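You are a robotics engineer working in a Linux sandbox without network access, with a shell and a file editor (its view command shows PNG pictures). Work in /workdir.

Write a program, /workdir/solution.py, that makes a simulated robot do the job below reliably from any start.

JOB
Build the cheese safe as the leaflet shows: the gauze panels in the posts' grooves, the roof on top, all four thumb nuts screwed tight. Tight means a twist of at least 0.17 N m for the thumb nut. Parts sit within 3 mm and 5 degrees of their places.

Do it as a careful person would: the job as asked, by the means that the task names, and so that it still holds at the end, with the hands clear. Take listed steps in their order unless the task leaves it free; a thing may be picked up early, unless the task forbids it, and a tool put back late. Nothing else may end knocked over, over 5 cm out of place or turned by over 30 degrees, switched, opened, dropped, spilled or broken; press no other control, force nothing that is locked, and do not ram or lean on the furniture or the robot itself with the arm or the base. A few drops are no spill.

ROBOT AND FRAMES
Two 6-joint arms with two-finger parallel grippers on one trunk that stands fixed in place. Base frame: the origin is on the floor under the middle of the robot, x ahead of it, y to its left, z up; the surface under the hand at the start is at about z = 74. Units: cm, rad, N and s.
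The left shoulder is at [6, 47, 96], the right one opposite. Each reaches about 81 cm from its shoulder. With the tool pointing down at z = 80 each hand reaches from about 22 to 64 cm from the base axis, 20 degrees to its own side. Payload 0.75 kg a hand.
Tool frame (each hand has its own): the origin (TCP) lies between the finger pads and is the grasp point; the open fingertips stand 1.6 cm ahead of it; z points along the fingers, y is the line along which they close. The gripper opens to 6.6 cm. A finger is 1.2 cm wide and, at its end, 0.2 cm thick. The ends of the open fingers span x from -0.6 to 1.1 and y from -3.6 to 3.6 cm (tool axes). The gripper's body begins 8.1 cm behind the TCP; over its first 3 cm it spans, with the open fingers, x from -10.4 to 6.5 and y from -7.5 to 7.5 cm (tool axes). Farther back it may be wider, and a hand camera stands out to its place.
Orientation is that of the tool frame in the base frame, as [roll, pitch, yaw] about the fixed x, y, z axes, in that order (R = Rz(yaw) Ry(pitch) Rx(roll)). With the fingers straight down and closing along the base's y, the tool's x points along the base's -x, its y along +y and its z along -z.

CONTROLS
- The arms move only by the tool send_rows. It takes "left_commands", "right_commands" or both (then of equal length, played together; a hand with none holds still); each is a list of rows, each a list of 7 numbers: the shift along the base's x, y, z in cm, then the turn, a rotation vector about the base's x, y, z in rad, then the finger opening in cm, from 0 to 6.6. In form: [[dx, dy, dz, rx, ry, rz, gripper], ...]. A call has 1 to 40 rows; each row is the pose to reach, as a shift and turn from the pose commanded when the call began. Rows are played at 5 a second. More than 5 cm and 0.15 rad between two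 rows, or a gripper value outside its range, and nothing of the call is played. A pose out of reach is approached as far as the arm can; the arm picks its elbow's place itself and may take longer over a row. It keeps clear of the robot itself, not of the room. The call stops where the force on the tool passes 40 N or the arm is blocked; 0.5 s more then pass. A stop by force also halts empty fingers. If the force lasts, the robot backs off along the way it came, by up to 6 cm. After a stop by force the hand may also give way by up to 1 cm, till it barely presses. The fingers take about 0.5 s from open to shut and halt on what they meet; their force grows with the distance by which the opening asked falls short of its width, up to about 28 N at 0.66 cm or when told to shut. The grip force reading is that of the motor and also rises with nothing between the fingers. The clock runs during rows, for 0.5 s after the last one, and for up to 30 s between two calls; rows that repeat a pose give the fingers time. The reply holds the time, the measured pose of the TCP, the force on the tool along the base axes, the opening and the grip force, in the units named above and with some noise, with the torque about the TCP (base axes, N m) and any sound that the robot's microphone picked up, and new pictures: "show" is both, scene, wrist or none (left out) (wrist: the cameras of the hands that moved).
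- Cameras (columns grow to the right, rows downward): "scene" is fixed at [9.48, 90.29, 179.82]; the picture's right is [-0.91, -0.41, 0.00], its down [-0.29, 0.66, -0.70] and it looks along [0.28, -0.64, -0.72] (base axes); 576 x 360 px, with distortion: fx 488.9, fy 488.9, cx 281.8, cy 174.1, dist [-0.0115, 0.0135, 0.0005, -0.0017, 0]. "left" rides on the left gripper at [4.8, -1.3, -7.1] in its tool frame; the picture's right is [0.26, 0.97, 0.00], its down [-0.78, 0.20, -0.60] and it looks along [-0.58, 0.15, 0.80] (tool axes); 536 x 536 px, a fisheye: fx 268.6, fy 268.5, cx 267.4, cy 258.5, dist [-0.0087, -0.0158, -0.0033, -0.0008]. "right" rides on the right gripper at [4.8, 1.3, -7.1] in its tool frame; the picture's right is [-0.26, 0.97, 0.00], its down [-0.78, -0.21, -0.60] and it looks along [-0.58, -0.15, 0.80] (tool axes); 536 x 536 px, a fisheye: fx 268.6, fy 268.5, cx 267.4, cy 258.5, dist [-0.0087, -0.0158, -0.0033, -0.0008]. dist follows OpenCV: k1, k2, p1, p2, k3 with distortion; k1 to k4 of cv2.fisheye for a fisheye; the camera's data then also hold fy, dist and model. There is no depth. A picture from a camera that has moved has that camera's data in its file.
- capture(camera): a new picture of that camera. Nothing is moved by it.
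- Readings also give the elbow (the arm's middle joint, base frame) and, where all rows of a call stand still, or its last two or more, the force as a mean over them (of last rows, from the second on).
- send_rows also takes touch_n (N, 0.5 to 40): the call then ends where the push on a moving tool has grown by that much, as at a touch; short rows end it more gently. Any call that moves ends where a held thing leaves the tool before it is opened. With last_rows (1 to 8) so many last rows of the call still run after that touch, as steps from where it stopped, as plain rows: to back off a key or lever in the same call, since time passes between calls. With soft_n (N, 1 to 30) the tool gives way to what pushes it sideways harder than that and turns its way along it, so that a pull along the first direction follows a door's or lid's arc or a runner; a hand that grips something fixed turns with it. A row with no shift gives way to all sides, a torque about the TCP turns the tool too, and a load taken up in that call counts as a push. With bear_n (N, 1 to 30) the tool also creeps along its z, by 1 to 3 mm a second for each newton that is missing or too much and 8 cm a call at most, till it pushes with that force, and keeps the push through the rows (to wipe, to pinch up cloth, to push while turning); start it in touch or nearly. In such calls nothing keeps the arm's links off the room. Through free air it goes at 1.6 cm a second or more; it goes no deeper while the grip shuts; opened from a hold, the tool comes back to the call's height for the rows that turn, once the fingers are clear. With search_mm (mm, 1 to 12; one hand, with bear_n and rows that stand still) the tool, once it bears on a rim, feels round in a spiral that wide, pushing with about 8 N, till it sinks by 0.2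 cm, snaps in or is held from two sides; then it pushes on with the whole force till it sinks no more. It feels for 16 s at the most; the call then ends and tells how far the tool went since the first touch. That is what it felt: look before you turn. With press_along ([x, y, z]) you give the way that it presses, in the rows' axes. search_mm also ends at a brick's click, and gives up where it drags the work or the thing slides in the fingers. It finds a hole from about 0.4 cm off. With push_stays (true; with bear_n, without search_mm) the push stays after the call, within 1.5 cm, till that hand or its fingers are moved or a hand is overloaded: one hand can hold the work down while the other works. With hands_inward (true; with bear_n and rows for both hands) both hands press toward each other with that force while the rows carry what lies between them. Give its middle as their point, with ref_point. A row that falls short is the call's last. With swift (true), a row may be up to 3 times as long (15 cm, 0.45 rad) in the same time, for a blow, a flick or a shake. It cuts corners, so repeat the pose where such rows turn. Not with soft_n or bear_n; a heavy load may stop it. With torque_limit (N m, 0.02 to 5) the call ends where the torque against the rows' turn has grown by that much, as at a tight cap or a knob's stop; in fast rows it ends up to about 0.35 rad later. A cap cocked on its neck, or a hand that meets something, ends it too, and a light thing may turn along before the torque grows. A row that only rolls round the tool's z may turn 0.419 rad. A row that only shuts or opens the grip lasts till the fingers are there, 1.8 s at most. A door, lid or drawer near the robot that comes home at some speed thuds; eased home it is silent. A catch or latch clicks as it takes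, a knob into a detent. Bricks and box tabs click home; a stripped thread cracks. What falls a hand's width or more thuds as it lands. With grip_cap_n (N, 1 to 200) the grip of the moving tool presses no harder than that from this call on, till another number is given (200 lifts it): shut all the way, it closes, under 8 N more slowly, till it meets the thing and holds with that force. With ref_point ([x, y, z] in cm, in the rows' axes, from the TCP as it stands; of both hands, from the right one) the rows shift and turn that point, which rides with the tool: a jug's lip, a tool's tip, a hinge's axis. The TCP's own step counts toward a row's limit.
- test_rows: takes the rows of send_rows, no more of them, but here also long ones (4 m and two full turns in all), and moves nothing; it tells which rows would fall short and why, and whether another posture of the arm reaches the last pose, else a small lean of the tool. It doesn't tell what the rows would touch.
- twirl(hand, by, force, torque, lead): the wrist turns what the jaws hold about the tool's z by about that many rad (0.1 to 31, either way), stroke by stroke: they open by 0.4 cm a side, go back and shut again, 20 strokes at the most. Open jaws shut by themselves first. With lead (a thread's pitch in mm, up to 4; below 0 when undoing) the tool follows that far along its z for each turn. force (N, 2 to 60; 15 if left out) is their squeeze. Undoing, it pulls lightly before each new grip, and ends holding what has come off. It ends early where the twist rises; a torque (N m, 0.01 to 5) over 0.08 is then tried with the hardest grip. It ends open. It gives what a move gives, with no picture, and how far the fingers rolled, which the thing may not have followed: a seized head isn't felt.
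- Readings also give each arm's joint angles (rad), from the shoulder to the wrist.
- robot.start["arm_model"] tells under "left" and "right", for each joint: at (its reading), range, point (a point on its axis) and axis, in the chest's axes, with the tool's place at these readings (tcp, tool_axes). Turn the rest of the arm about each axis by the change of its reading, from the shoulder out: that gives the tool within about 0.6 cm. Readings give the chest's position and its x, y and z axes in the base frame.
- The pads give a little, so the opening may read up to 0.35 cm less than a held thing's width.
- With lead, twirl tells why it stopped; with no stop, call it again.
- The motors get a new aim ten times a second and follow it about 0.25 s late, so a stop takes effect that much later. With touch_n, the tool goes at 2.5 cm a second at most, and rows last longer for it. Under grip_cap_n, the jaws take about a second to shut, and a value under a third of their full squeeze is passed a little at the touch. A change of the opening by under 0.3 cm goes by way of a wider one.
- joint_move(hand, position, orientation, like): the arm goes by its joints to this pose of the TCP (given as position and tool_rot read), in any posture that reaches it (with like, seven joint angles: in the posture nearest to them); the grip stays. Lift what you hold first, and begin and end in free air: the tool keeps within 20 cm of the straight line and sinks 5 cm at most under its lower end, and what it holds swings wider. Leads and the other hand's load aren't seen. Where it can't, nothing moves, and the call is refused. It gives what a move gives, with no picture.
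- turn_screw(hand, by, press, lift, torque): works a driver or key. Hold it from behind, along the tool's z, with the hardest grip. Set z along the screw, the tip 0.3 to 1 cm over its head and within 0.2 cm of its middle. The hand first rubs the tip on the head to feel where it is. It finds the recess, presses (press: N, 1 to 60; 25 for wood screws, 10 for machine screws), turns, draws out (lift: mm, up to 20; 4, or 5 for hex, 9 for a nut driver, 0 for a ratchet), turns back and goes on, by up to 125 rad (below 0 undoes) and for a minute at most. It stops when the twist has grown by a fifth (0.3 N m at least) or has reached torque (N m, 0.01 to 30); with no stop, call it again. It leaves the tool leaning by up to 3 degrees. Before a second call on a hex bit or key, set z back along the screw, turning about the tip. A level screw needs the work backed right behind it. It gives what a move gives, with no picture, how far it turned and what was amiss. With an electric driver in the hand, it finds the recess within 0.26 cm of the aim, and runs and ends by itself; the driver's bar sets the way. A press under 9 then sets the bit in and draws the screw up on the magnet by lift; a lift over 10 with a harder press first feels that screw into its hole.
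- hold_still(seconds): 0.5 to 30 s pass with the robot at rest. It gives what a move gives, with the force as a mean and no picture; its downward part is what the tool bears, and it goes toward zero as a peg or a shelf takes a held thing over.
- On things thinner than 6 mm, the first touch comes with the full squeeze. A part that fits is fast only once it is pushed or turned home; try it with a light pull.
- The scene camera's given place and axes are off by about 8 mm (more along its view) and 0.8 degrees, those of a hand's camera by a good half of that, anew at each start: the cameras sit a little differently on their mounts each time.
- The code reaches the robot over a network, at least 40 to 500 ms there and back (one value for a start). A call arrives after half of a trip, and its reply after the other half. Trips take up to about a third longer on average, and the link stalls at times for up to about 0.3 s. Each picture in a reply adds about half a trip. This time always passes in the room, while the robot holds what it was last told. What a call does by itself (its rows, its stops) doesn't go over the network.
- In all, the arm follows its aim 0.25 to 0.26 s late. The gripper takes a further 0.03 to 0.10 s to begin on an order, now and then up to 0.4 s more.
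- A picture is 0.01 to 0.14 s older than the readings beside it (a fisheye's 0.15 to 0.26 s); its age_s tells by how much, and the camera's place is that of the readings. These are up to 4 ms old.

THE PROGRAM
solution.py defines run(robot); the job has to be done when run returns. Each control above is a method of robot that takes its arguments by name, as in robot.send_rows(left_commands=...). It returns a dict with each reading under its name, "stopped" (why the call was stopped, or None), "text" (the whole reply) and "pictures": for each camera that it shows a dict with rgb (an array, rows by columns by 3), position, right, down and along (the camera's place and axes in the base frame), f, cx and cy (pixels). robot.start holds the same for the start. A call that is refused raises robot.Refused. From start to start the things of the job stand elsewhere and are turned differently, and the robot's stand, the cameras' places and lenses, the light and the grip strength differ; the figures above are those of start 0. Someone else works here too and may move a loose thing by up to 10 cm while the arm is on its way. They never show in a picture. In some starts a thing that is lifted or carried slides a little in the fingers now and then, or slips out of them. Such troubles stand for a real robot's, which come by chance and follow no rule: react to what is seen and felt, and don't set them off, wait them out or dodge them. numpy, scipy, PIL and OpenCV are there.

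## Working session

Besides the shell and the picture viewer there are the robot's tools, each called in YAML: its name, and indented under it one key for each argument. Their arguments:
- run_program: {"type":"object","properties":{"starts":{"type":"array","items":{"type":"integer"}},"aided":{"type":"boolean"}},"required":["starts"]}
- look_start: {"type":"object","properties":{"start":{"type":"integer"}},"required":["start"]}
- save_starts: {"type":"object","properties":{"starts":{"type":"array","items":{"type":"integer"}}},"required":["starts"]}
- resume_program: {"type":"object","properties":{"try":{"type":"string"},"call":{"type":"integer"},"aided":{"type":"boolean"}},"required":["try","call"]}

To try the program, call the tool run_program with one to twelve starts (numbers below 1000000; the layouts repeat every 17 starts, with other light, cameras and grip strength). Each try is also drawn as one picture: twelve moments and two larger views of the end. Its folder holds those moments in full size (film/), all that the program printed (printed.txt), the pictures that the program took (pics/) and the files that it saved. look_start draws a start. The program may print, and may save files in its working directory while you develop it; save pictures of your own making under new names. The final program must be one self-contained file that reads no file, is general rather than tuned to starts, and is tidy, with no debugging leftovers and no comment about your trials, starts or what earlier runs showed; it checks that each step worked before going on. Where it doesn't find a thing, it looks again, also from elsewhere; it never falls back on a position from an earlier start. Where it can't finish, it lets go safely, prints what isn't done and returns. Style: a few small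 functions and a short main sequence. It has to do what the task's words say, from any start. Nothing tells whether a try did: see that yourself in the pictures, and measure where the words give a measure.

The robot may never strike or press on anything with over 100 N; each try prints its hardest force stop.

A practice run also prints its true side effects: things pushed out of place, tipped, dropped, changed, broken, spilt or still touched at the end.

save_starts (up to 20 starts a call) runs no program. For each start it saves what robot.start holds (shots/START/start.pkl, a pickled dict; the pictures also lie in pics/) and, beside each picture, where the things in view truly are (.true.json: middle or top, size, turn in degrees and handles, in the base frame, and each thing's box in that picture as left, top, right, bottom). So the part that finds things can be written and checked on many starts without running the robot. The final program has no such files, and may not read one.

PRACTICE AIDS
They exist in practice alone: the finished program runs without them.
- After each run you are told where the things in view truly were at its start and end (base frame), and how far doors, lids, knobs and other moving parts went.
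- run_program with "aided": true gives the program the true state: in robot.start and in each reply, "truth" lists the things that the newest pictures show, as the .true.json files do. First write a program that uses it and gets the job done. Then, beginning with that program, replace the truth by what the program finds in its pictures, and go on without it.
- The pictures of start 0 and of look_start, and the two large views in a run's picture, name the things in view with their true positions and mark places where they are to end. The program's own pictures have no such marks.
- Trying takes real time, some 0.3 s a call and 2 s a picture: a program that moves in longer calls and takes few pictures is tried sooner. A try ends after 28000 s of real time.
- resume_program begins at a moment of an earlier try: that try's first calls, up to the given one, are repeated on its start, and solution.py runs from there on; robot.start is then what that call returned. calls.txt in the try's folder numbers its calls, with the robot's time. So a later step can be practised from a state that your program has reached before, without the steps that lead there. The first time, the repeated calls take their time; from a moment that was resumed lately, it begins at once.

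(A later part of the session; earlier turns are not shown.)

```bash
cd /workdir && cat dev/vis.py
```

```text
# ---------------------------------------------------------------- what is known: frames with a joint uncertainty

class Belief:
    """All estimated frames and the covariance of their errors, six numbers each."""

    def __init__(self):
        self.frames, self.cov = [], np.zeros((0, 0))

    def add(self, frame):
        self.frames.append(frame)
        self.cov = np.pad(self.cov, (0, 6))
        return slice(len(self.cov) - 6, len(self.cov))

    def bodies(self):
        return [f for f in self.frames if isinstance(f, Body) and f.root.found]

    def save(self):
        return self.cov.copy(), [(f.state, f.parent, f.found) for f in self.frames]

    def restore(self, saved):
        self.cov = saved[0].copy()
        for f, values in zip(self.frames, saved[1]):
            f.state, f.parent, f.found = values


def sigmas(across, up, tilt, turn):
    return np.array([across, across, up, tilt, tilt, turn])


class Frame:
    """A pose in a parent frame, or in the room."""

    def __init__(self, belief, state, parent, sigma):
        self.belief, self.state, self.parent, self.cols = belief, state, parent, belief.add(self)
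        self.found = parent is not None
        self.doubt(sigma)

    def doubt(self, sigma, keep=1.0):
        """Add uncertainty; with keep under 1 the error is also that much less tied to what is known."""
        cov = self.belief.cov
        cov[self.cols] *= keep
        cov[:, self.cols] *= keep
        cov[self.cols, self.cols] += np.diag(np.square(sigma) + 1e-10)

    def put(self, T, parent, sigma):
        """Start afresh at pose T in the room, riding on parent."""
        self.parent, self.state, self.found = parent, T if parent is None else inv(parent.T) @ T, True
        self.doubt(sigma, keep=0)

    @property
    def T(self):
        return self.state if self.parent is None else self.parent.T @ self.state

    def correct(self, state, error):
        self.state = state @ twist(error)

    def slopes(self):
        """How the frame shifts and turns about the room's origin with each number of the belief."""
        J = np.zeros((6, len(self.belief.cov))) if self.parent is None else self.parent.slopes()
        T = self.T
        J[:, self.cols] = np.block([[T[:3, :3], np.cross(T[:3, 3], T[:3, :3].T).T], [np.zeros((3, 3)), T[:3, :3]]])
        return J


class Joints(Frame):
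    """The end of an arm: the read angles q and, as state, the offsets by which they are wrong."""

    def __init__(self, belief, hand):
        super().__init__(belief, np.zeros(6), None, np.full(6, 0.05))
        self.hand, self.q = hand, np.zeros(6)

    @property
    def T(self):
        return fk(self.hand, self.q + self.state)

    def correct(self, state, error):
        self.state = state + error

    def slopes(self):
        J, back = np.zeros((6, len(self.belief.cov))), inv(self.T)
        J[:, self.cols] = np.transpose([untwist(fk(self.hand, self.q + self.state + d) @ back) for d in 1e-6 * np.eye(6)]) / 1e-6
        return J


class Body(Frame):
    """A frame with a shape of convex solids. score: the share of its count of edge points that fitted last."""

    def __init__(self, belief, name, solids, state=np.eye(4), parent=None, sigma=np.zeros(6)):
        super().__init__(belief, state, parent, sigma)
        self.name, self.score, self.count = name, 0.0, 0
        self.points, self.planes, self.edges = (np.concatenate([s[i] for s in solids]) for i in range(3))
        self.first = np.cumsum([0] + [len(s[1]) for s in solids[:-1]])
        self.part = np.repeat(np.arange(len(solids)), [len(s[1]) for s in solids])
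        self.paint = np.array([s[3] for s in solids])

    @property
    def root(self):
        return self.parent.root if isinstance(self.parent, Body) else self

    def family(self):
        """The body and all that rides on it."""
        return [self] + [b for f in self.belief.frames if f.parent is self for b in f.family()]

    def gap(self, points):
        """About how far each point is from the body; below zero inside it."""
        P = apply(inv(self.T), points)
        return np.maximum.reduceat(P @ self.planes[:, :3].T + self.planes[:, 3], self.first, -1).min(-1)

    def hit(self, origin, rays):
        """Which rays come near the body; the distance, paint and surface normal where they meet it."""
        T = self.T
        o, d = apply(inv(T), origin), rays @ T[:3, :3] + 1e-12
        a, b = (self.points.min(0) - o) / d, (self.points.max(0) - o) / d
        near = np.flatnonzero(np.minimum(a, b).max(1).clip(0) <= np.maximum(a, b).min(1))
        facing = d[near] @ self.planes[:, :3].T
        t = -(self.planes[:, :3] @ o + self.planes[:, 3]) / facing
        front = np.where(facing < 0, t, -np.inf)
        enter = np.maximum.reduceat(front, self.first, 1)
        leave = np.minimum.reduceat(np.where(facing > 0, t, np.inf), self.first, 1)
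        enter = np.where((enter <= leave) & (enter > 0), enter, np.inf)
        k = enter.argmin(1)
        face = np.where(self.part == k[:, None], front, -np.inf).argmax(1)
        return near, enter.min(1), self.paint[k], self.planes[face, :3] @ T[:3, :3].T

    def outline(self, eye, step):
        """Points on the body's edges, about step rad apart as seen from eye, and the edges' directions."""
        a, b = apply(self.T, self.edges).transpose(1, 0, 2)
        length = np.linalg.norm(b - a, axis=1)
        n = (length / (step * np.linalg.norm((a + b) / 2 - eye, axis=1).clip(7))).astype(int).clip(1)
        k = np.repeat(np.arange(len(n)), n)
        share = (np.arange(len(k)) - (np.cumsum(n) - n)[k] + 0.7) / (n[k] + 0.4)
        return a[k] + share[:, None] * (b - a)[k], ((b - a) / length[:, None])[k]


# ---------------------------------------------------------------- fitting the shapes' edges to a picture

def features(rgb):
    """Brightness, warmth and greenness; the last two hardly change with shade."""
    r, g, b = np.moveaxis(np.asarray(rgb, np.float32), -1, 0)
    s = r + g + b + 30
    return np.stack([0.5 * np.log(s), 2 * (r - b) / s, 1.5 * (2 * g - r - b) / s], -1)


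def sample(image, uv):
    uv = uv.astype(np.float32)
    return cv2.remap(image, uv[..., 0], uv[..., 1], cv2.INTER_LINEAR, borderMode=cv2.BORDER_REPLICATE)


class View:
    """A fisheye picture and the frame of its camera."""

    def __init__(self, picture, camera):
        self.camera, self.rgb = camera, np.ascontiguousarray(picture['rgb'][..., :3]).astype(np.float32)
        self.features = features(cv2.GaussianBlur(self.rgb, (0, 0), 0.7))
        self.f, self.c = np.array([picture['f'], picture['fy']]), np.array([picture['cx'], picture['cy']])
        self.dist = np.asarray(picture['dist'], float)
        self.drawn = {}  # DEV
        v, u = np.indices(self.rgb.shape[:2])
        self.open = (np.hypot(u - self.c[0], v - self.c[1]) < 0.985 * self.f[0]) & (np.minimum(u, v) > 3) & (u < len(u) - 4) & (v < 470)

    def bend(self, angle):
        return np.polyval(np.r_[self.dist[::-1], 1], np.minimum(angle, 1.45) ** 2)

    def pixel(self, points):
        P = apply(inv(self.camera.T), points)
        r = np.hypot(P[..., 0], P[..., 1]) + 1e-9
        angle = np.arctan2(r, P[..., 2])
        return P[..., :2] * (angle * self.bend(angle) / r)[..., None] * self.f + self.c

    def ray(self, uv):
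        m = (np.asarray(uv, float) - self.c) / self.f
        angle = r = np.hypot(m[..., 0], m[..., 1]) + 1e-9
        for _ in range(5):
            angle = r / self.bend(angle)
        return np.concatenate([m * (np.sin(angle) / r)[..., None], np.cos(angle)[..., None]], -1) @ self.camera.T[:3, :3].T

    def sees(self, uv):
        i = np.clip(np.round(uv).astype(int), 0, len(self.open) - 1)
        return self.open[i[..., 1], i[..., 0]]

    def cast(self, bodies, uv):
        return cast(bodies, self.camera.T[:3, 3], self.ray(uv))


def cast(bodies, eye, rays):
    """Distance, paint and normal of what the rays meet; just under the table where they meet no body."""
    far = (TABLE_Z - eye[2]) / np.minimum(rays[:, 2], -0.02) + 5.0
    paint, normal = np.zeros(len(rays), int), np.tile([0, 0, 1.0], (len(rays), 1))
    for body in bodies:
        i, d, p, n = body.hit(eye, rays)
        m = d < far[i]
        far[i[m]], paint[i[m]], normal[i[m]] = d[m], p[m], n[m]
    return far, paint, normal


def visible_edges(view, used):
    """Edge points that should show: place, pixel, normal, owner, the change of colour across, and whether it is clean."""
    eye, bodies = view.camera.T[:3, 3], view.camera.belief.bodies()
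    parts = [b.outline(eye, 4 / view.f[0]) for b in used]
    P, along = (np.concatenate([p[i] for p in parts]) for i in (0, 1))
    owner = np.repeat(np.arange(len(used)), [len(p[0]) for p in parts])
    uv = view.pixel(P)
    t = view.pixel(P + 0.01 * along) - uv
    size = np.linalg.norm(t, axis=1)
    m = view.sees(uv) & (size > 0.003)
    P, uv, owner, n = P[m], uv[m], owner[m], np.c_[-t[m, 1], t[m, 0]] / size[m, None]
    (d0, p0, n0), (d1, p1, n1) = (view.cast(bodies, uv + s * 0.02 * n) for s in (-1, 1))
    shaped = (np.abs(d0 - d1) > 0.15) | ((n0 * n1).sum(1) < 0.6)
    m = ((p0 != p1) | shaped & (p0 != PAINT['finger'])) & (np.abs(np.minimum(d0, d1) - np.linalg.norm(P - eye, axis=1)) < 0.06)
    P, uv, owner, n, p0, p1, n0, n1 = (a[m] for a in (P, uv, owner, n, p0, p1, n0, n1))
    (_, q0, m0), (_, q1, m1) = (view.cast(bodies, uv + s * 1.8 * n) for s in (-1, 1))
    clean = (q0 == p0) & (q1 == p1) & ((m0 * n0).sum(1) > 0.6) & ((m1 * n1).sum(1) > 0.6)
    a, b = (features(RGB[p] * (0.66 + 0.34 * k[:, 2:].clip(0, 1))) for p, k in ((q0, m0), (q1, m1)))
    return P, uv, n, owner, b - a, clean


def edge_strength(view, uv, n, change, reach):
    """For each point, how well an edge of the expected kind fits at each offset along its normal."""
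    offsets = np.arange(-reach - 1, reach + 1.1, 0.5)
    at, t = uv[:, None] + offsets[:, None] * n[:, None], np.c_[n[:, 1], -n[:, 0]][:, None]
    f = (sample(view.features, at + t) + sample(view.features, at - t)) / 2
    step, size = f[:, 4:] - f[:, :-4], np.linalg.norm(change, axis=1)[:, None]
    signed, total = (step * (change / (size + 1e-6))[:, None]).sum(2).clip(0), np.linalg.norm(step, axis=2) + 1e-6
    g = np.where(size > 0.22, signed ** 2 / total, total)
    g = np.where(g >= maximum_filter1d(g, 5, axis=1), g, 0) * view.sees(at[:, 2:-2])
    return offsets[2:-2], g * g / (g * g + (0.03 + 0.13 * size) ** 2)


def exact_edge(view, uv, n, offset):
    """The sub-pixel offset of the colour step that lies near the given one."""
    t = np.c_[n[:, 1], -n[:, 0]][:, None]
    for _ in range(2):
        at = uv[:, None] + (offset[:, None] + np.linspace(-2, 2, 9))[..., None] * n[:, None]
        c = sample(view.rgb, at + t) + sample(view.rgb, at) + sample(view.rgb, at - t)
        d = c[:, -1:] - c[:, :1]
        level = ((c - c[:, :1]) * d).sum(2) / ((d * d).sum(2) + 1e-3)
        offset = offset + np.clip(2.25 - 0.5 * level.sum(1), -0.7, 0.7)
    return offset


def rough_match(J, offsets, strength, worth, moved, reach):
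    """Random search for the correction that puts most points on edges."""
    rng = np.random.default_rng(0)
    power, ways = np.linalg.eigh(J.T @ J / len(J))
    power, ways = power[-10:].clip(0), ways[:, -10:]
    spread, x = (power > 0.05) / np.sqrt(1 + 2 * power / reach ** 2), np.zeros(10)
    for width in (reach / 4, reach / 7, reach / 12):
        soft = np.minimum(cv2.GaussianBlur(strength.astype(np.float32), (0, 1), 2 * width, sigmaY=0.01) * 5 * width, 1)
        tries = np.r_[[x], x + rng.normal(size=(700, 10)) * spread * rng.uniform(0.2, 1.2, (700, 1))]
        i = np.clip(np.round((tries @ (J @ ways).T - offsets[0]) * 2).astype(int), 0, len(offsets) - 1)
        x = tries[(soft[np.arange(len(J)), i] @ worth - ((tries + moved @ ways) ** 2).sum(1)).argmax()]
        spread = spread / 2
    return ways @ x


def fit(view, used, widest=40):
    """Correct the belief till the edges of the used bodies lie on those in the picture; give the share that does."""
    belief = view.camera.belief
    root = np.linalg.cholesky(belief.cov + 1e-12 * np.eye(len(belief.cov)))
    states, moved = [f.state for f in belief.frames], np.zeros(len(root))
    for body in used:
        body.score = body.count = 0
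    reach = None
    while reach != 3:
        P, uv, n, owner, change, clean = visible_edges(view, used)
        if len(P) < 10:
            return 0.0
        slope = np.stack([((view.pixel(P + 1e-3 * e) - uv) * n).sum(1) / 1e-3 for e in np.eye(3)], 1)
        lever, own = np.c_[slope, np.cross(P, slope)], view.camera.slopes()
        J = np.concatenate([lever[owner == i] @ ((b.slopes() - own) @ root) for i, b in enumerate(used)])
        reach = max(3, round(reach / 2.2)) if reach else int(np.clip(3 + 3.5 * np.sqrt((J * J).sum(1).mean()), 8, widest))
        offsets, strength = edge_strength(view, uv, n, change, reach)
        contrast = np.linalg.norm(change, axis=1)
        x = rough_match(J, offsets, strength, np.clip(contrast / 0.35, 0.2, 1), moved, reach) if reach > 5 else np.zeros(len(root))
        for width in (2.5, 1.5, 1.0) if reach > 3 else (1.2, 0.8):
            k = (strength * np.exp(-0.5 * ((offsets - (J @ x)[:, None]) / (1.5 * width)) ** 2)).argmax(1)
            found, sure = offsets[k] if reach > 4 else exact_edge(view, uv, n, offsets[k]), strength[np.arange(len(k)), k]
            for _ in range(3):
                miss = found - J @ x
                weight = sure * np.where(clean, 1, 0.15) / (1 + (miss / (0.7 * width)) ** 2) ** 2
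                H = J.T * weight @ J + np.eye(len(root))
                x = np.linalg.solve(H, J.T * weight @ found - moved)
        moved = moved + x
        for frame, state in zip(belief.frames, states):
            frame.correct(state, root[frame.cols] @ moved)
    belief.cov = root @ np.linalg.solve(H, root.T)
    good, told = (sure > 0.3) & (np.abs(miss) < 1.0), contrast > 0.15
    for i, body in enumerate(used):
        body.count = (told & (owner == i)).sum()
        body.score = good[told & (owner == i)].sum() / max(body.count, 1)
    view.drawn[used[0]] = (uv + (J @ x)[:, None] * n, good, np.sqrt(moved @ moved))  # DEV
    return good[told].sum() / max(told.sum(), 10)
```

```bash
cd /workdir && cat dev/find.py dev/arm.py dev/devhead.py
```

```text
# ---------------------------------------------------------------- finding things in a picture

CELL, PATCH = 0.5, 36
LOOSE = sigmas(4, 0.02, 0.001, 0.2)
GRID = np.stack(np.meshgrid(np.arange(0, 100, CELL), np.arange(-85, 85, CELL), indexing='ij'), -1)


def could_be(paint, f):
    """Which features fit a paint."""
    _, warm, green = np.moveaxis(f, -1, 0)
    wood = (warm > 0.08) & (green < 0.15)
    return dict(table=(warm < -0.08) & (green < 0.1), slate=(warm < 0.05) & (green < 0.1), wood=wood, post=wood,
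                pale=(warm > -0.08) | (green > 0.1), green=green > 0.12, handle=(warm > 0.05) & (green < -0.01))[paint]


def from_above(view, z, hiding):
    """The picture's features on the level z, cell by cell, and where that level shows past the hiding bodies."""
    P = np.dstack([GRID, np.full(GRID.shape[:2], z)])
    uv, eye = view.pixel(P), view.camera.T[:3, 3]
    steep = np.linalg.norm(P - eye, axis=2) < 1.9 * (eye[2] - TABLE_Z) + 5
    return sample(view.features, uv), view.sees(uv) & steep & (sample(hiding, (uv - 2) / 4) == 0)


def covered(view, bodies):
    """A coarse mask of what the bodies hide in the picture."""
    uv = np.stack(np.meshgrid(*[np.arange(2.0, len(view.open), 4)] * 2), -1)
    mask = (view.cast(bodies, uv.reshape(-1, 2))[1] > 0).reshape(uv.shape[:2])
    return cv2.dilate(mask.astype(np.uint8), np.ones((3, 3)))


def template(body):
    """A body, its load and the table round it from straight above: for each paint some points and their height."""
    size, eye = body.points.max(0) + 3, body.T[:3, 3] + (0, 0, 1e4)
    points = np.random.default_rng(0).uniform(-1, 1, (2500, 3)) * size * (1, 1, 0)
    far, paint, _ = cast(body.family(), eye, (apply(body.T, points) - eye) / 1e4)
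    for name in ('table', 'slate', 'wood', 'post', 'pale', 'green', 'handle'):
        m = (paint == PAINT[name]) & ((name != 'table') | (np.abs(points) > size - 2).any(1))
        if m.sum() > 15:
            yield name, points[m][:80, :2], max(TABLE_Z, eye[2] - np.median(far[m]))


def best_match(view, body, within):
    """The pose on the table, at most that far from the body's, where its paints fit the picture best."""
    hiding, layers = covered(view, [b for b in body.belief.bodies() if b.root is not body]), []
    for paint, points, z in template(body):
        f, seen = from_above(view, z, hiding)
        fits = could_be(paint, f).astype(np.uint8)
        layers.append((np.pad(np.where(seen, 2 * cv2.dilate(fits, np.ones((3, 3))) + fits, 1), PATCH), points))
    best, near = (0.0, body.T), np.linalg.norm(GRID - body.T[:2, 3], axis=2) < within
    for yaw in np.radians(np.arange(0, 360, 6)):
        score = near.astype(np.float32)
        for value, points in layers:
            cells = np.round(points @ rot_z(yaw)[:2, :2].T / CELL).astype(int) + PATCH
            score *= sum(value[i:i + near.shape[0], j:j + near.shape[1]] for i, j in cells) / np.float32(3 * len(cells))
        k = np.unravel_index(score.argmax(), score.shape)
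        if score[k] > best[0]:
            best = score[k], pose(np.r_[GRID[k], body.T[2, 3]], rot_z(yaw))
    return best


def nut_spots(view, z):
    """Places on the level z, likeliest first, where a small round patch stands out from an even ground."""
    f, seen = from_above(view, z + 0.8, covered(view, view.camera.belief.bodies() if z == TABLE_Z else view.camera.fingers))
    ground = cv2.medianBlur(np.clip(100 * (f - (3, 0, 0)) + 128, 0, 255).astype(np.uint8), 13) / 100 + (1.72, -1.28, -1.28)
    odd = np.minimum(np.linalg.norm(f - ground, axis=2) / 0.2, 1)
    r = np.hypot(*np.mgrid[-6:7, -6:7]) * CELL
    inside, ring = (lambda a, m=m: cv2.filter2D(a.astype(np.float32), -1, m / m.sum()) for m in (r < 1.2, (r > 2.1) & (r < 3.1)))
    score = (inside(odd * seen) - 1.5 * ring(odd * seen) / (ring(seen) + 0.01)) * (ring(seen) > 0.4)
    score *= could_be('table' if z == TABLE_Z else 'wood', ground)
    peaks = np.argwhere((score > 0.5) & (score == cv2.dilate(score, np.ones((7, 7)))))
    return [(score[i, j], pose(np.r_[GRID[i, j], z])) for i, j in sorted(peaks, key=lambda k: -score[k[0], k[1]])]


def lock(view, bodies, enough=0.3, widest=40):
    """Fit the bodies; undo the fit unless enough of their edges agree."""
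    belief = view.camera.belief
    saved = belief.save()
    if fit(view, bodies, widest) < enough:
        belief.restore(saved)
        return False
    return True


def nudge(view, body, T):
    """Take it that the body shows at T: the camera was off if it can have been by so much, else the body is new there."""
    belief, p = body.belief, body.T[:3, 3]
    J = body.slopes() - view.camera.slopes()
    J = np.r_[(J[:3] + np.cross(J[3:].T, p).T)[:2], J[5:]]
    miss = np.r_[(T[:3, 3] - p)[:2], heading(T @ inv(body.T))]
    pull = np.linalg.solve(J @ belief.cov @ J.T + np.diag([0.5, 0.5, 0.1]) ** 2, miss)
    if body.found and miss @ pull < 12:
        body.doubt(sigmas(0.3, 0, 0, 0.03))
        for frame in belief.frames:
            frame.correct(frame.state, belief.cov[frame.cols] @ J.T @ pull)
    else:
        body.put(T, None, LOOSE)


def search(view, body, within):
    """Find a thing that stands on the table by its paints, then fit it either way round."""
    belief = body.belief
    likeness, T = best_match(view, body, within)
    if likeness < 0.5:
        return False
    T = T if np.cos(heading(T @ inv(body.T))) > 0 else T @ pose(R=rot_z(PI))
    saved, results = belief.save(), []
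    for turn, handicap in ((0, 0), (PI, 0.05)):
        nudge(view, body, T @ pose(R=rot_z(turn)))
        results.append((fit(view, body.family(), 16) - handicap, belief.save()))
        belief.restore(saved)
    score, state = max(results, key=lambda r: r[0])
    note('search', body, likeness, [r[0] for r in results])  # DEV
    if score > 0.45:
        belief.restore(state)
    return score > 0.45
# ---------------------------------------------------------------- one arm

MOUNT = dict(left=(4.78, -1.26, -7.03, -0.5441, -0.4185, 1.264), right=(4.83, 1.25, -7.01, -0.4485, -0.5822, 1.7588))
SWAY = sigmas(0.06, 0.06, 0.002, 0.002)
OPEN, REACH = 6.6, 59.3


class Arm:
    """Moves the true tool, as calibrated by the pictures, and makes up for the friction in the joints."""

    def __init__(self, robot, belief, hand):
        self.robot, self.hand, self.opening, self.held = robot, hand, OPEN, None
        self.joints = Joints(belief, hand)
        self.tool = Frame(belief, np.eye(4), self.joints, SWAY)
        self.camera = Frame(belief, twist(MOUNT[hand]), self.tool, sigmas(0.4, 0.4, 0.012, 0.012))
        self.fingers = [Body(belief, 'finger', finger_shape(s), parent=self.tool) for s in (-1, 1)]
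        self.read(robot.start)
        self.aim = fk(hand, self.joints.q + np.mean(self.play(self.joints.q), 0))

    def read(self, reply):
        q = ik(self.hand, read_tool(reply, self.hand))
        keep = np.exp(-np.linalg.norm(q - self.joints.q) / 0.4)
        self.tool.state = twist(keep * untwist(self.tool.state))
        self.tool.doubt(SWAY * np.sqrt(1 - keep ** 2), keep)
        self.joints.q, self.reply, self.gap = q, reply, reply[self.hand + '_finger_gap']
        for side, finger in zip((-1, 1), self.fingers):
            finger.state = pose((0, side * self.gap / 2, 0))

    def angles(self, T):
        return ik(self.hand, T @ inv(self.tool.state)) - self.joints.state

    def wrist(self, T):
        return T[:3, 3] - HAND * T[:3, 2] - shoulder(self.hand)

    def strain(self, T):
        """Zero for an easy pose, over 100 for one that the arm cannot take."""
        stretch, q = np.linalg.norm(self.wrist(T)), self.angles(T)
        room = min((q - LOW).min(), (HIGH - q).min())
        return max(0, stretch - 55.5) ** 2 + 100 * (stretch > REACH) + 100 * (room < 0.06) + 10 * max(0, 0.3 - room)

    def nearest(self, T):
        """The pose, drawn in toward the shoulder as far as the reach demands."""
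        w = self.wrist(T)
        share = np.sqrt(max(57.5 ** 2 - w[2] ** 2, 1)) / np.hypot(*w[:2])
        return pose(np.r_[w[:2], 0] * min(0, share - 1)) @ T

    def play(self, q):
        """How far each joint's command leads the joint while it falls, and while it rises."""
        radius = np.hypot(*self.wrist(fk(self.hand, q))[:2])
        return 1e-3 * np.array([[-2.6, -0.85 * radius, -15, -3.5, -3.5, -3], [2.6, -3, -1, 3.5, 4.5, 3]])

    def send(self, aims, opening=None, **options):
        self.opening = self.opening if opening is None else opening
        rows = [[*(T[:3, 3] - self.aim[:3, 3]), *rotvec(T[:3, :3] @ self.aim[:3, :3].T), self.opening] for T in aims]
        self.aim = aims[-1]
        self.read(self.robot.send_rows(**{self.hand + '_commands': np.array(rows).tolist()}, **options))
        if self.reply['stopped'] or 'bear_n' in options:
            self.aim = fk(self.hand, self.joints.q + np.mean(self.play(self.joints.q), 0))

    def course(self, stops, speed):
        """Commands that lead smoothly through the given joint angles, and the way each joint goes last."""
        stops = np.array([self.joints.q] + list(stops))
        poses = [fk(self.hand, q) for q in stops]
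        steps = [max(np.linalg.norm(untwist(inv(a) @ b)[:3]) / 3.6, np.abs(dq).max() / 0.11, 1e-3)
                 for a, b, dq in zip(poses, poses[1:], np.diff(stops, axis=0))]
        mark, count = np.r_[0, np.cumsum(steps)], int(1.5 * sum(steps) / speed) + 3
        while True:
            at = mark[-1] * (1 - np.cos(PI * np.arange(1, count + 1) / count)) / 2
            q, lead, way, aims = self.joints.q, ik(self.hand, self.aim) - self.joints.q, np.zeros(6), [self.aim]
            for goal in np.transpose([np.interp(at, mark, column) for column in stops.T]):
                moves = np.abs(goal - q) > 3e-4
                way = np.where(moves, np.sign(goal - q), way)
                lead, q = np.where(way == 0, lead, np.where(way < 0, *self.play(goal))), np.where(moves, goal, q)
                aims.append(fk(self.hand, q + lead))
            change = np.array([untwist(inv(a) @ b) for a, b in zip(aims, aims[1:])])
            if np.linalg.norm(change[:, :3], axis=1).max() < 4.9 and np.linalg.norm(change[:, 3:], axis=1).max() < 0.147:
                return aims[1:], way
            aims_too_far = count > 400
            if aims_too_far:
                raise Failure('no smooth way for the %s arm' % self.hand)
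            count += 1 + count // 8

    def move(self, *poses, speed=1.0, opening=None, free=True, look=False, **options):
        """Go through the poses. free: nothing is touched at the end, so the joints' lead can be taken as usual."""
        before = self.joints.q
        aims, way = self.course([np.clip(self.angles(T), LOW + 0.03, HIGH - 0.03) for T in poses], speed)
        aims += aims[-1:] * (1 + look)
        for first in range(0, len(aims), 40):
            last = first + 40 >= len(aims)
            self.send(aims[first:first + 40], opening, **options, **({'show': 'wrist'} if look and last else {}))
            if self.reply['stopped']:
                return False
        q = self.joints.q
        lead, usual = ik(self.hand, self.aim) - q, np.where(way < 0, *self.play(q))
        note('move', self, poses[-1], way, lead, usual)  # DEV
        if free:
            self.aim = fk(self.hand, q + np.where((way != 0) & (np.abs(q - before) > 1e-3), lead + 0.8 * (usual - lead), lead))
        return True

    def line(self, T):
        """Poses on the straight line from the tool to T."""
        here = self.tool.T
        x = untwist(inv(here) @ T)
        return [here @ twist(x * s) for s in np.linspace(0, 1, 2 + int(np.linalg.norm(x[:3]) / 2))[1:]]

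    def grip(self, opening, **options):
        self.send([self.aim] * 3, opening, **options)

    def view(self):
        """A picture from where the arm rests."""
        if self.hand not in (self.reply.get('pictures') or {}) or self.reply is self.robot.start:
            self.send([self.aim], show='wrist')
        return View(self.reply['pictures'][self.hand], self.camera)


class Failure(Exception):
    """A step did not work."""


import pickle, time
LOG = []
np.set_printoptions(precision=3, suppress=True, linewidth=200)
D = np.radians
def note(kind, *a):
    if kind == 'move':
        arm, T, way, lead, usual = a
        LOG.append(dict(kind=kind, h=arm.hand, q=arm.joints.q, goal=arm.angles(T), way=way, lead=lead, usual=usual, force=arm.reply[arm.hand + '_contact_force']))
    if kind == 'view':
        view, arm, used = a
        im = cv2.resize(view.rgb.astype(np.uint8), None, fx=1.5, fy=1.5, interpolation=cv2.INTER_CUBIC)
        if hasattr(view, 'last'):
            for p, g in zip(view.last[1], view.last[5]): cv2.circle(im, np.int32(((p + .5) * 1.5 - .5) * 16), 12, (0, 255, 0) if g else (255, 0, 0), -1, cv2.LINE_AA, 4)
        k = sum(l['kind'] == 'view' for l in LOG)
        cv2.imwrite('v%03d.jpg' % k, im[..., ::-1], [1, 88])
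        print('  v%03d c%d' % (k, Spy.calls), arm.hand[0], ' '.join('%s:%.2f/%d' % (b.name, b.score, b.count) for b in used if b.count))
        LOG.append(dict(kind=kind, h=arm.hand, call=Spy.calls))
class Spy:
    calls = 0
    def __init__(s, robot): s.robot = robot; s.start = robot.start; s.Refused = robot.Refused; s.t0 = time.time()
    def __getattr__(s, name):
        def call(**kw):
            if hasattr(Spy, 'belief'):
                pickle.dump(Spy.belief, open('b%03d.pkl' % Spy.calls, 'wb')) if False else None
            t = time.time(); r = getattr(s.robot, name)(**kw); Spy.calls += 1
            LOG.append(dict(kind='call', name=name, kw=kw, reply=r, real=time.time() - t))
            if r.get('stopped'): print('  STOP c%d' % Spy.calls, r['stopped'])
            return r
        return call
def run(robot):
    robot = Spy(robot)
    try: main(robot)
    finally:
        print('calls', Spy.calls, 'real', round(time.time() - robot.t0), 'in calls', round(sum(l.get('real', 0) for l in LOG)))
        pickle.dump(LOG, open('log.pkl', 'wb'))
def tpose(t, dz=0): return pose(np.array(t['centre']) + [0, 0, dz], rot_z(D(t['yaw'])))
def extra(r):
    skip = ('clock', 'left_', 'right_', 'chest', 'left joints', 'right joints', 'truth')
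    return ' | '.join(l for l in r['text'].split('\n') if not l.startswith(skip))[:600]
def dump_state(B, arms, more=None):
    ix = {id(f): i for i, f in enumerate(B.frames)}
    S = dict(cov=B.cov, frames=[(f.state, ix.get(id(f.parent)), getattr(f, 'known', None)) for f in B.frames], arms=[(a.aim, a.opening, a.joints.q) for a in arms], more=more)
    pickle.dump(S, open('state%03d.pkl' % Spy.calls, 'wb')); print('STATE', Spy.calls)
def load_state(B, arms, path):
    S = pickle.load(open(path, 'rb')); B.cov = S['cov']
    for f, (s, p, k) in zip(B.frames, S['frames']):
        f.state, f.parent = s, None if p is None else B.frames[p]
        if k is not None: f.known = k
    for a, (aim, o, q) in zip(arms, S['arms']): a.aim, a.opening, a.joints.q = aim, o, q; a.read(a.reply)
    return S['more']
```

```bash
cd /workdir && cat dev/util.py dev/t14.py dev/exp10.py dev/exp7h.py dev/exp7.py dev/exp9.py dev/mont.py dev/t7.py; ls runs
```

```text
import os
os.environ['OMP_NUM_THREADS']=os.environ['OPENBLAS_NUM_THREADS']='1'
import json, pickle, glob, sys, time
import numpy as np
np.set_printoptions(precision=3,suppress=True,linewidth=200)
for _f in ('kin','shapes','vis','arm','find','job'):
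    if os.path.exists(f'/workdir/dev/{_f}.py'): exec(compile(open(f'/workdir/dev/{_f}.py').read(),f'/workdir/dev/{_f}.py','exec'))
D=np.radians
def load(path):
    p = json.load(open(path.replace('.png', '.json'))); p['rgb'] = cv2.imread(path)[..., ::-1].copy()
    return p
def read_pose(pic):
    U, _, V = np.linalg.svd(np.c_[pic['right'], pic['down'], pic['along']])
    return pose(pic['position'], U @ V)
def draw(v,s=1.5,crop=None,mask=False):
    im=v.rgb.astype(np.uint8).copy()
    if mask:
        vv,u=np.indices((268,268))*2.; f=(v.cast(v.camera.belief.bodies(),np.c_[u.ravel(),vv.ravel()])[1]==PAINT['finger']).reshape(268,268)
        f=cv2.resize(f.astype(np.uint8),(536,536))|~v.open
        e=cv2.morphologyEx(f.astype(np.uint8),cv2.MORPH_GRADIENT,np.ones((2,2),np.uint8))>0; im[e]=(200,0,200)
    im=cv2.resize(im,None,fx=s,fy=s,interpolation=cv2.INTER_CUBIC)
    for uv,good,_ in v.drawn.values():
        for p,g in zip(uv,good): cv2.circle(im,np.int32(((p+.5)*s-.5)*16),12,(0,255,0) if g else (255,0,0),-1,cv2.LINE_AA,4)
    if crop: im=im[int(crop[1]*s):int(crop[3]*s),int(crop[0]*s):int(crop[2]*s)]
    return im
def save(ims,cols=2,out='/workdir/pics/m.png'):
    h=max(i.shape[0] for i in ims); w=max(i.shape[1] for i in ims)
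    cols=min(cols,len(ims)); W=np.zeros((h*((len(ims)+cols-1)//cols),w*cols,3),np.uint8)
    for k,i in enumerate(ims): W[h*(k//cols):h*(k//cols)+i.shape[0],w*(k%cols):w*(k%cols)+i.shape[1]]=i
    cv2.imwrite(out,W[...,::-1])
def truth(s): return json.load(open(f'/workdir/shots/{s%17}/pics/000_scene.true.json'))['things']
def tpose(t,dz=0): return pose(np.array(t['centre'])+[0,0,dz],rot_z(D(t['yaw'])))

class Replay:
    def __init__(s,start): s.start=start
    class Refused(Exception): pass
def logged(run): return [l for l in pickle.load(open(glob.glob(f'/workdir/runs/{run}')[0]+'/log.pkl','rb')) if l['kind']=='call']
def note(*a): pass
exec(open('/workdir/dev/util.py').read())
def note(k,*a):
    if k=='search': print('    search',a[0].name,'%.2f'%a[1],np.round(a[2],2))
ims=[]
for s in map(int,sys.argv[1:]):
    C=logged(f'01[23]_start{s}'); B=Belief(); rb=Replay(C[0]['reply']); arms={h:Arm(rb,B,h) for h in SIDE}
    tr={t['name']:t for c in C for t in c['reply'].get('truth') or []}; tn=np.array([t['centre'] for t in truth(s) if 'nut' in t['name']])
    base=Body(B,'cheese safe base',BASE,pose((0,0,76))); roof=Body(B,'cheese safe roof',ROOF,pose((0,0,74))); ph=Body(B,'post holder',POST_HOLDER,pose((0,0,76),rot_z(-PI/2))); nh=Body(B,'panel holder',PANEL_HOLDER,pose((0,0,76.2),rot_z(-PI/2)))
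    posts=[Body(B,'post',POST,pose((x,0,0)),ph,sigmas(.05,.02,.01,.02)) for x in POST_SLOTS]
    pan=[Body(B,'panel',panel_shape(l),pose((0,y,-1.7)),nh,sigmas(.1,.02,.02,.005)) for y,l in PANEL_SLOTS]
    nuts=[Body(B,'nut',NUT) for _ in range(8)]
    for k,c in enumerate([c for c in C if c['reply'].get('pictures')]):
        if k%4==3: continue
        for h,p in c['reply']['pictures'].items():
            A=arms[h]; A.read(c['reply']); v=View(p,A.camera); t0=time.time(); out=[]
            lock(v,A.fingers)
            for b in sorted((base,nh,roof,ph),key=lambda b:not b.found):
                ok=b.found and lock(v,b.family(),.45) or search(v,b,15 if b.found else 200)
                out.append('%s:%d %.2f/%d'%(b.name[-6:],ok,b.score,b.count))
            for n in nuts:
                if n.found: ok=lock(v,[n],.3); out.append('n%d %.2f/%d'%(ok,n.score,n.count))
            for sc,T in nut_spots(v,TABLE_Z):
                n=[n for n in nuts if not n.found][0]; n.put(T,None,sigmas(4,.02,.001,0)); ok=lock(v,[n],.5,8); n.found=ok
                out.append('NEW(%.2f %.0f,%.0f d%.1f) %.2f/%d'%(sc,T[0,3],T[1,3],np.linalg.norm(tn[:,:2]-T[:2,3],axis=1).min(),n.score,n.count))
            print(s,h[0],' '.join(out),'%.1fs'%(time.time()-t0)); ims.append(draw(v,1,(0,0,536,400)))
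    for b in (base,nh,roof,ph): t=tr[b.name]; print('  ',b.name,b.found,b.T[:2,3]-t['centre'][:2],round((np.degrees(heading(b.T))-t['yaw']+90)%360-90,1))
    print('  nuts',[float(round(np.linalg.norm(tn[:,:2]-n.T[:2,3],axis=1).min(),1)) for n in nuts if n.found])
save(ims[-6:],3)
LOOKOUTS = (((38, 14, 105), -20, 0), ((52, 20, 104), 10, 15), ((44, 38, 104), -100, -5), ((30, 16, 103), 70, -5))
def main(robot):
    B=Belief(); arms=[Arm(robot,B,h) for h in SIDE]
    park=lambda A: pose((25,-45*SIDE[A.hand],101),down(0))
    print([A.tool.T[:3,3] for A in arms])
    arms[1].move(park(arms[1]))
    for A in arms:
        s=-SIDE[A.hand]
        for (x,y,z),yaw,lean in LOOKOUTS:
            T=pose((x,s*y,z),down(s*D(yaw),D(lean)))
            A.move(T,look=True); print(A.hand,round(A.strain(T),1),A.reply['clock'])
        if A.hand=='left': A.move(park(A))
import json
truth0=json.load(open('/workdir/shots/9/pics/000_scene.true.json'))['things']
def main(robot):
    B=Belief(); L=Arm(robot,B,'left'); R=Arm(robot,B,'right')
    tr={t['name']:t for t in truth0}
    def mk(n,sh,t,dz):
        b=Body(B,n,sh,tpose(t,dz),None,sigmas(.3,.03,.001,.03)); b.known=True; return b
    base=mk('base',BASE,tr['cheese safe base'],1); ph=mk('ph',POST_HOLDER,tr['post holder'],1); nh=mk('nh',PANEL_HOLDER,tr['panel holder'],1.1)
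    roof=mk('roof',ROOF,tr['cheese safe roof'],-1.9); nuts=[mk('nut',NUT,t,-.6) for t in truth0 if 'nut' in t['name']]
    posts=[Body(B,'post',POST,pose((x,0,0)),ph,sigmas(.05,.02,.01,.02)) for x in POST_SLOTS]
    pan=[Body(B,'panel',panel_shape(l),pose((0,y,-1.7)),nh,sigmas(.1,.02,.02,.005)) for y,l in PANEL_SLOTS]
    def look(A,reach=(8,4,3),first=None):
        v=A.view()
        for b in (base,): b.doubt(sigmas(.02,.003,0,.001))
        A.joints.doubt(np.full(6,3e-4))
        if first: fit(v,A.fingers,(20,8,4,3)); fit(v,[first],(40,16,8,4))
        used=[b for b in B.bodies() if np.linalg.norm(b.T[:3,3]-A.camera.T[:3,3])<35 and (b.name!='finger' or b in A.fingers)]
        fit(v,used,reach); note('view',v,A,used)
    def plan(part,grips,goals,arms,lift=3):
        best=min(((A.strain(part.T@G)+A.strain(raised(part.T@G,3))+A.strain(T@G)+A.strain(raised(T@G,lift))+10*(1-abs(G[2,2]))+.1*abs(A.angles(part.T@G)[5])+.1*abs(A.angles(T@G)[5]),i,j,k) for i,A in enumerate(arms) for j,G in enumerate(grips) for k,T in enumerate(goals)))
        print('plan',best); return arms[best[1]],grips[best[2]],best[3]
    def pick(A,part,G,opening,lift):
        A.move(A.nearest(raised(part.T@G,max(97-part.T[2,3]-G[2,3],6))),raised(part.T@G,5),opening=opening,look=True); look(A)
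        if part.score<.3:
            t=min((t for t in A.reply['truth'] if part.name in t['name']),key=lambda t:np.linalg.norm(t['centre']-part.T[:3,3])); print('MOVED',t)
            part.put(tpose(t,-t['size'][2]/2),None,sigmas(.3,.03,.001,.03)); A.move(raised(part.T@G,7),look=True); look(A,(20,8,4,3))
        A.move(*A.line(part.T@G),speed=.4); print('grasp err',untwist(inv(part.T@G)@A.tool.T))
        A.grip(0); print('gap',A.gap,A.reply[A.hand+'_grip_force'])
        part.put(part.T,A.tool,sigmas(.15,.1,.02,.04))
        T=A.tool.T; A.move(raised(T,1),raised(T,2),raised(T,3),A.nearest(raised(T,lift)),speed=.6,look=True); look(A,(12,6,4,3)); print('grip',untwist(G@part.state),A.gap)
    def put(A,part,seat,parent,depth,off,opening,release=True):
        goal=lambda h,o=off:(parent.T if parent else np.eye(4))@raised(seat,h)@pose(o)@inv(part.state)
        A.move(A.nearest(goal(max(13,depth+3))),goal(depth+2),look=True); part.doubt(sigmas(.03,.03,.005,.005)); look(A); print('grip',untwist(part.state))
        A.move(*A.line(goal(depth+.5)),speed=.3); print('before',untwist(inv(goal(0,(0,0,0))@part.state)@part.T))
        A.move(*A.line(goal(depth-1)),speed=.15,free=False); e=untwist(inv(goal(0,(0,0,0))@part.state)@part.T); print('entered',e,A.reply[A.hand+'_contact_force'],extra(A.reply))
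        if depth>1:
            A.move(*A.line(goal(-.35,(0,0,0))),speed=.3,free=False,look=True); print('down',untwist(inv(goal(0,(0,0,0))@part.state)@part.T),A.reply[A.hand+'_contact_force'],extra(A.reply))
        if not release: return
        T=goal(0,(0,0,0))@part.state
        A.grip(opening); part.put(T,parent,sigmas(.08,.05,.01,.01))
        A.move(*A.line(A.nearest(raised(A.tool.T,7))),look=True); base.doubt(sigmas(.1,0,0,.01)); look(A); print('placed',untwist(inv(seat)@part.state))
    load_state(B,[L,R],'/workdir/runs/008_start9/state078.pkl')
    for panel,k,off in ((pan[3],2,(0,0,0)),):
        seats=[pose(np.r_[(CORNERS[k]+CORNERS[(k+1)%4])/2,0],rot_z(k*PI/2+a)) for a in (0,PI)]
        A,G,j=plan(panel,[pose((0,0,9.1),down(a*PI,D(l))) for a in range(2) for l in (0,15,30)],[base.T@s for s in seats],[L],12)
        pick(A,panel,G,3,14.5); put(A,panel,seats[j],base,9.8,off,3)
        dump_state(B,[L,R])
    seats=[pose((0,0,9.8),rot_z(a)) for a in (0,PI)]
    A,G,j=plan(roof,[pose((0,0,2.9),down(a*PI,D(l))) for a in range(2) for l in (0,15,25,35,45)],[base.T@s for s in seats],[L])
    pick(A,roof,G,5,17); put(A,roof,seats[j],base,1.6,(0,0,0),5)
    dump_state(B,[L,R])
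    nut=nuts[3]; seats=[pose(np.r_[CORNERS[0],10.6],rot_z(a*PI/6)) for a in range(12)]
    A,G,j=plan(nut,[pose((0,0,.85),down(a*PI/6,D(l)))@pose((-.3,0,-1.1)) for a in range(12) for l in (30,40)],[base.T@s for s in seats],[L])
    pick(A,nut,G,4.5,17); put(A,nut,seats[j],base,.8,(0,0,0),4.5,False)
    dump_state(B,[L,R],j)
    A.send([A.aim],show='wrist'); print([t for t in A.reply['truth'] if 'nut' in t['name'] or 'roof' in t['name']])
    A.grip(4.5); A.move(*A.line(raised(A.tool.T,3)),look=True); print([t for t in A.reply['truth'] if 'nut' in t['name']])
    R.move(pose([25,-40,100],down(0)))
    c=base.T[:3,3]; az=np.arctan2(c[1]-47,c[0]-6)
    L.move(pose([30,25,102],down(az)))
    for k,(d,yaw,lean) in enumerate((((-3,0,22),0,0),((0,0,22),120,10),((0,0,22),-120,10))):
        L.move(pose(c+rot_z(az)@d,down(az+D(yaw),D(lean))),look=True); look(L,(12,6,4,3),first=base if k==0 else None)
    print(L.joints.state)
    nut=min(nuts,key=lambda n:n.T[0,3]); post=posts[0]
    seats=[pose((0,0,10.6),rot_z(a*PI/6)) for a in range(12)]
    A,G,j=plan(nut,[pose((0,0,.85),down(a*PI/6,D(l)))@pose((-.3,0,-1.1)) for a in range(12) for l in (30,)],[post.T@s for s in seats],[L])
    pick(A,nut,G,4.5,17); put(A,nut,seats[j],post,.8,(0,0,0),4.5,False)
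    def tell(): print([(t['name'],t['centre'],t['yaw'],t['foot_top_z']) for t in L.reply['truth'] if 'nut' in t['name'] and t['centre'][2]>80 or 'base' in t['name'] or 'post h' in t['name']])
    A.grip(4.5); A.move(*A.line(raised(A.tool.T,3)),look=True); tell()
    S=post.T@pose((0,0,11.3)); nut.put(S,post,sigmas(.1,.05,.01,0))
    az=np.arctan2(S[1,3]-47,S[0,3]-6)
    L.move(raised(pose(nut.T[:3,3]+[0,0,1.85],down(az)),2),look=True); look(L)
    T=pose(nut.T[:3,3]+[0,0,1.85],down(az)); L.move(*L.line(T),speed=.2,opening=3.4); print(untwist(inv(T)@L.tool.T))
    for by in (4,31,31,31,31):
        t=time.time(); c=L.reply['clock']; L.read(robot.twirl(hand='left',by=by,force=15,torque=.22,lead=1)); print('twirl',by,round(time.time()-t),L.reply['clock']-c,untwist(inv(T)@L.tool.T),L.gap,L.reply['left_contact_force'],extra(L.reply))
        st=L.reply['stopped']; L.aim=L.tool.T; L.opening=L.gap; L.send([L.aim],show='wrist'); tell()
        if by>4 and abs(LOG[-2]['reply']['fingers rolled'])<20: break
    dump_state(B,[L,R])
    L.aim=fk('left',L.joints.q); L.move(*L.line(raised(L.tool.T,5)),L.nearest(raised(L.tool.T,10)),opening=4.5,look=True); tell()
    for k,d in ((None,(-6,-10)),(None,(8,0)),(None,(0,8))):
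        k=min(range(4),key=lambda k:(base.T@np.r_[CORNERS[k],0,1])[0]) if d[0]<=0 and d[1]<0 else min(range(4),key=lambda k:-(base.T@np.r_[CORNERS[k],0,1])[1])
        S=lambda:apply(base.T,np.r_[CORNERS[k],0]); az=np.arctan2(S()[1]-47,S()[0]-6); yaw=heading(base.T); yaw+=np.round((az-yaw)/(PI/2))*PI/2
        at=lambda p:pose(p,down(yaw))@pose((-.32,0,-1.567))
        L.move(L.nearest(at(S()+[0,0,16])),at(S()+[0,0,4]),opening=0,look=True); look(L); tell()
        L.move(*L.line(at(S()+[0,0,-.75])),speed=.3); p=S()+[0,0,-.75]; print('in',untwist(inv(at(p))@L.tool.T),L.reply['left_contact_force'])
        before=base.T; L.move(*L.line(at(p+np.r_[d,0])),speed=.4,look=True); print('dragged',k,S(),d,apply(L.tool.T,(.32,0,1.567)),L.reply['left_contact_force']); tell()
        L.move(*L.line(raised(L.tool.T,8)),look=True); tell()
        t=[t for t in L.reply['truth'] if 'base' in t['name']][0]; base.put(tpose(t,1),None,sigmas(.3,.03,.001,.03)); look(L); print('base',untwist(before),untwist(base.T))
import sys
from PIL import Image, ImageDraw
def mont(files,out,cols=3,scale=1.0,crop=None):
    ims=[Image.open(f).convert('RGB') for f in files]
    if crop: ims=[i.crop(crop) for i in ims]
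    ims=[i.resize((int(i.width*scale),int(i.height*scale)),Image.LANCZOS) for i in ims]
    w=max(i.width for i in ims);h=max(i.height for i in ims)
    cols=min(cols,len(ims))
    W=Image.new('RGB',(w*cols,h*((len(ims)+cols-1)//cols)))
    for k,i in enumerate(ims):
        ImageDraw.Draw(i).text((2,2),files[k].split('/')[-1][:-4],fill=(255,255,0))
        W.paste(i,(w*(k%cols),h*(k//cols)))
    W.save(out)
if __name__=='__main__':
    import argparse
    a=argparse.ArgumentParser(); a.add_argument('files',nargs='+'); a.add_argument('-o',default='/workdir/pics/m.png'); a.add_argument('-c',type=int,default=3); a.add_argument('-s',type=float,default=1.0); a.add_argument('--crop')
    a=a.parse_args()
    mont(a.files,a.o,a.c,a.s,tuple(map(int,a.crop.split(','))) if a.crop else None)
exec(open('/workdir/dev/util.py').read())
ims=[]
for s in range(17):
    S=3.0
    im=np.full((270,390,3),255,np.uint8)
    px=lambda p:np.int32(np.stack([195-np.asarray(p)[...,1]*S,270-(np.asarray(p)[...,0]-0)*S],-1))
    # ortho of the scene camera for the table edge
    p=load(f'shots/{s}/pics/000_scene.png'); T=read_pose(p)
    v,u=np.indices(im.shape[:2]); P=np.stack([(270-v)/S,(195-u)/S,0*u+74.],-1)
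    C=apply(inv(T),P); uv=(C[...,:2]/C[...,2:]*p['f']+[p['cx'],p['cy']]).astype(np.float32)
    im=cv2.remap(p['rgb'],uv[...,0],uv[...,1],cv2.INTER_LINEAR); im=(im*.5+127).astype(np.uint8)
    for t in truth(s):
        c=np.array([(1,1),(-1,1),(-1,-1),(1,-1)])*t['size'][:2]/2
        col=(255,0,0) if 'base' in t['name'] or 'nut' in t['name'] else (0,0,0)
        cv2.polylines(im,[px(apply(tpose(t),np.c_[c,0*c[:,0]]))],True,col,1)
    for y in(47,-47): cv2.circle(im,tuple(px([6,y])),int(57.5*S),(0,0,255),1)
    cv2.putText(im,str(s),(5,20),0,.7,(0,0,0),2)
    ims.append(im)
    b=[t for t in truth(s) if 'base' in t['name']][0]; print(s,b['centre'],b['yaw'],[ (t['centre'][:2],t['yaw']) for t in truth(s) if t['name'] in('panel holder','cheese safe roof')])
save(ims,4)
002_start0
003_start1
003_start2
004_start3
005_start19
006_start19
007_start9
008_start9
009_start9
010_start9
011_start7
012_start34
012_start35
012_start36
012_start37
012_start38
012_start39
012_start40
012_start41
012_start42
013_start43
013_start44
013_start45
013_start46
013_start47
013_start48
013_start49
013_start50
```

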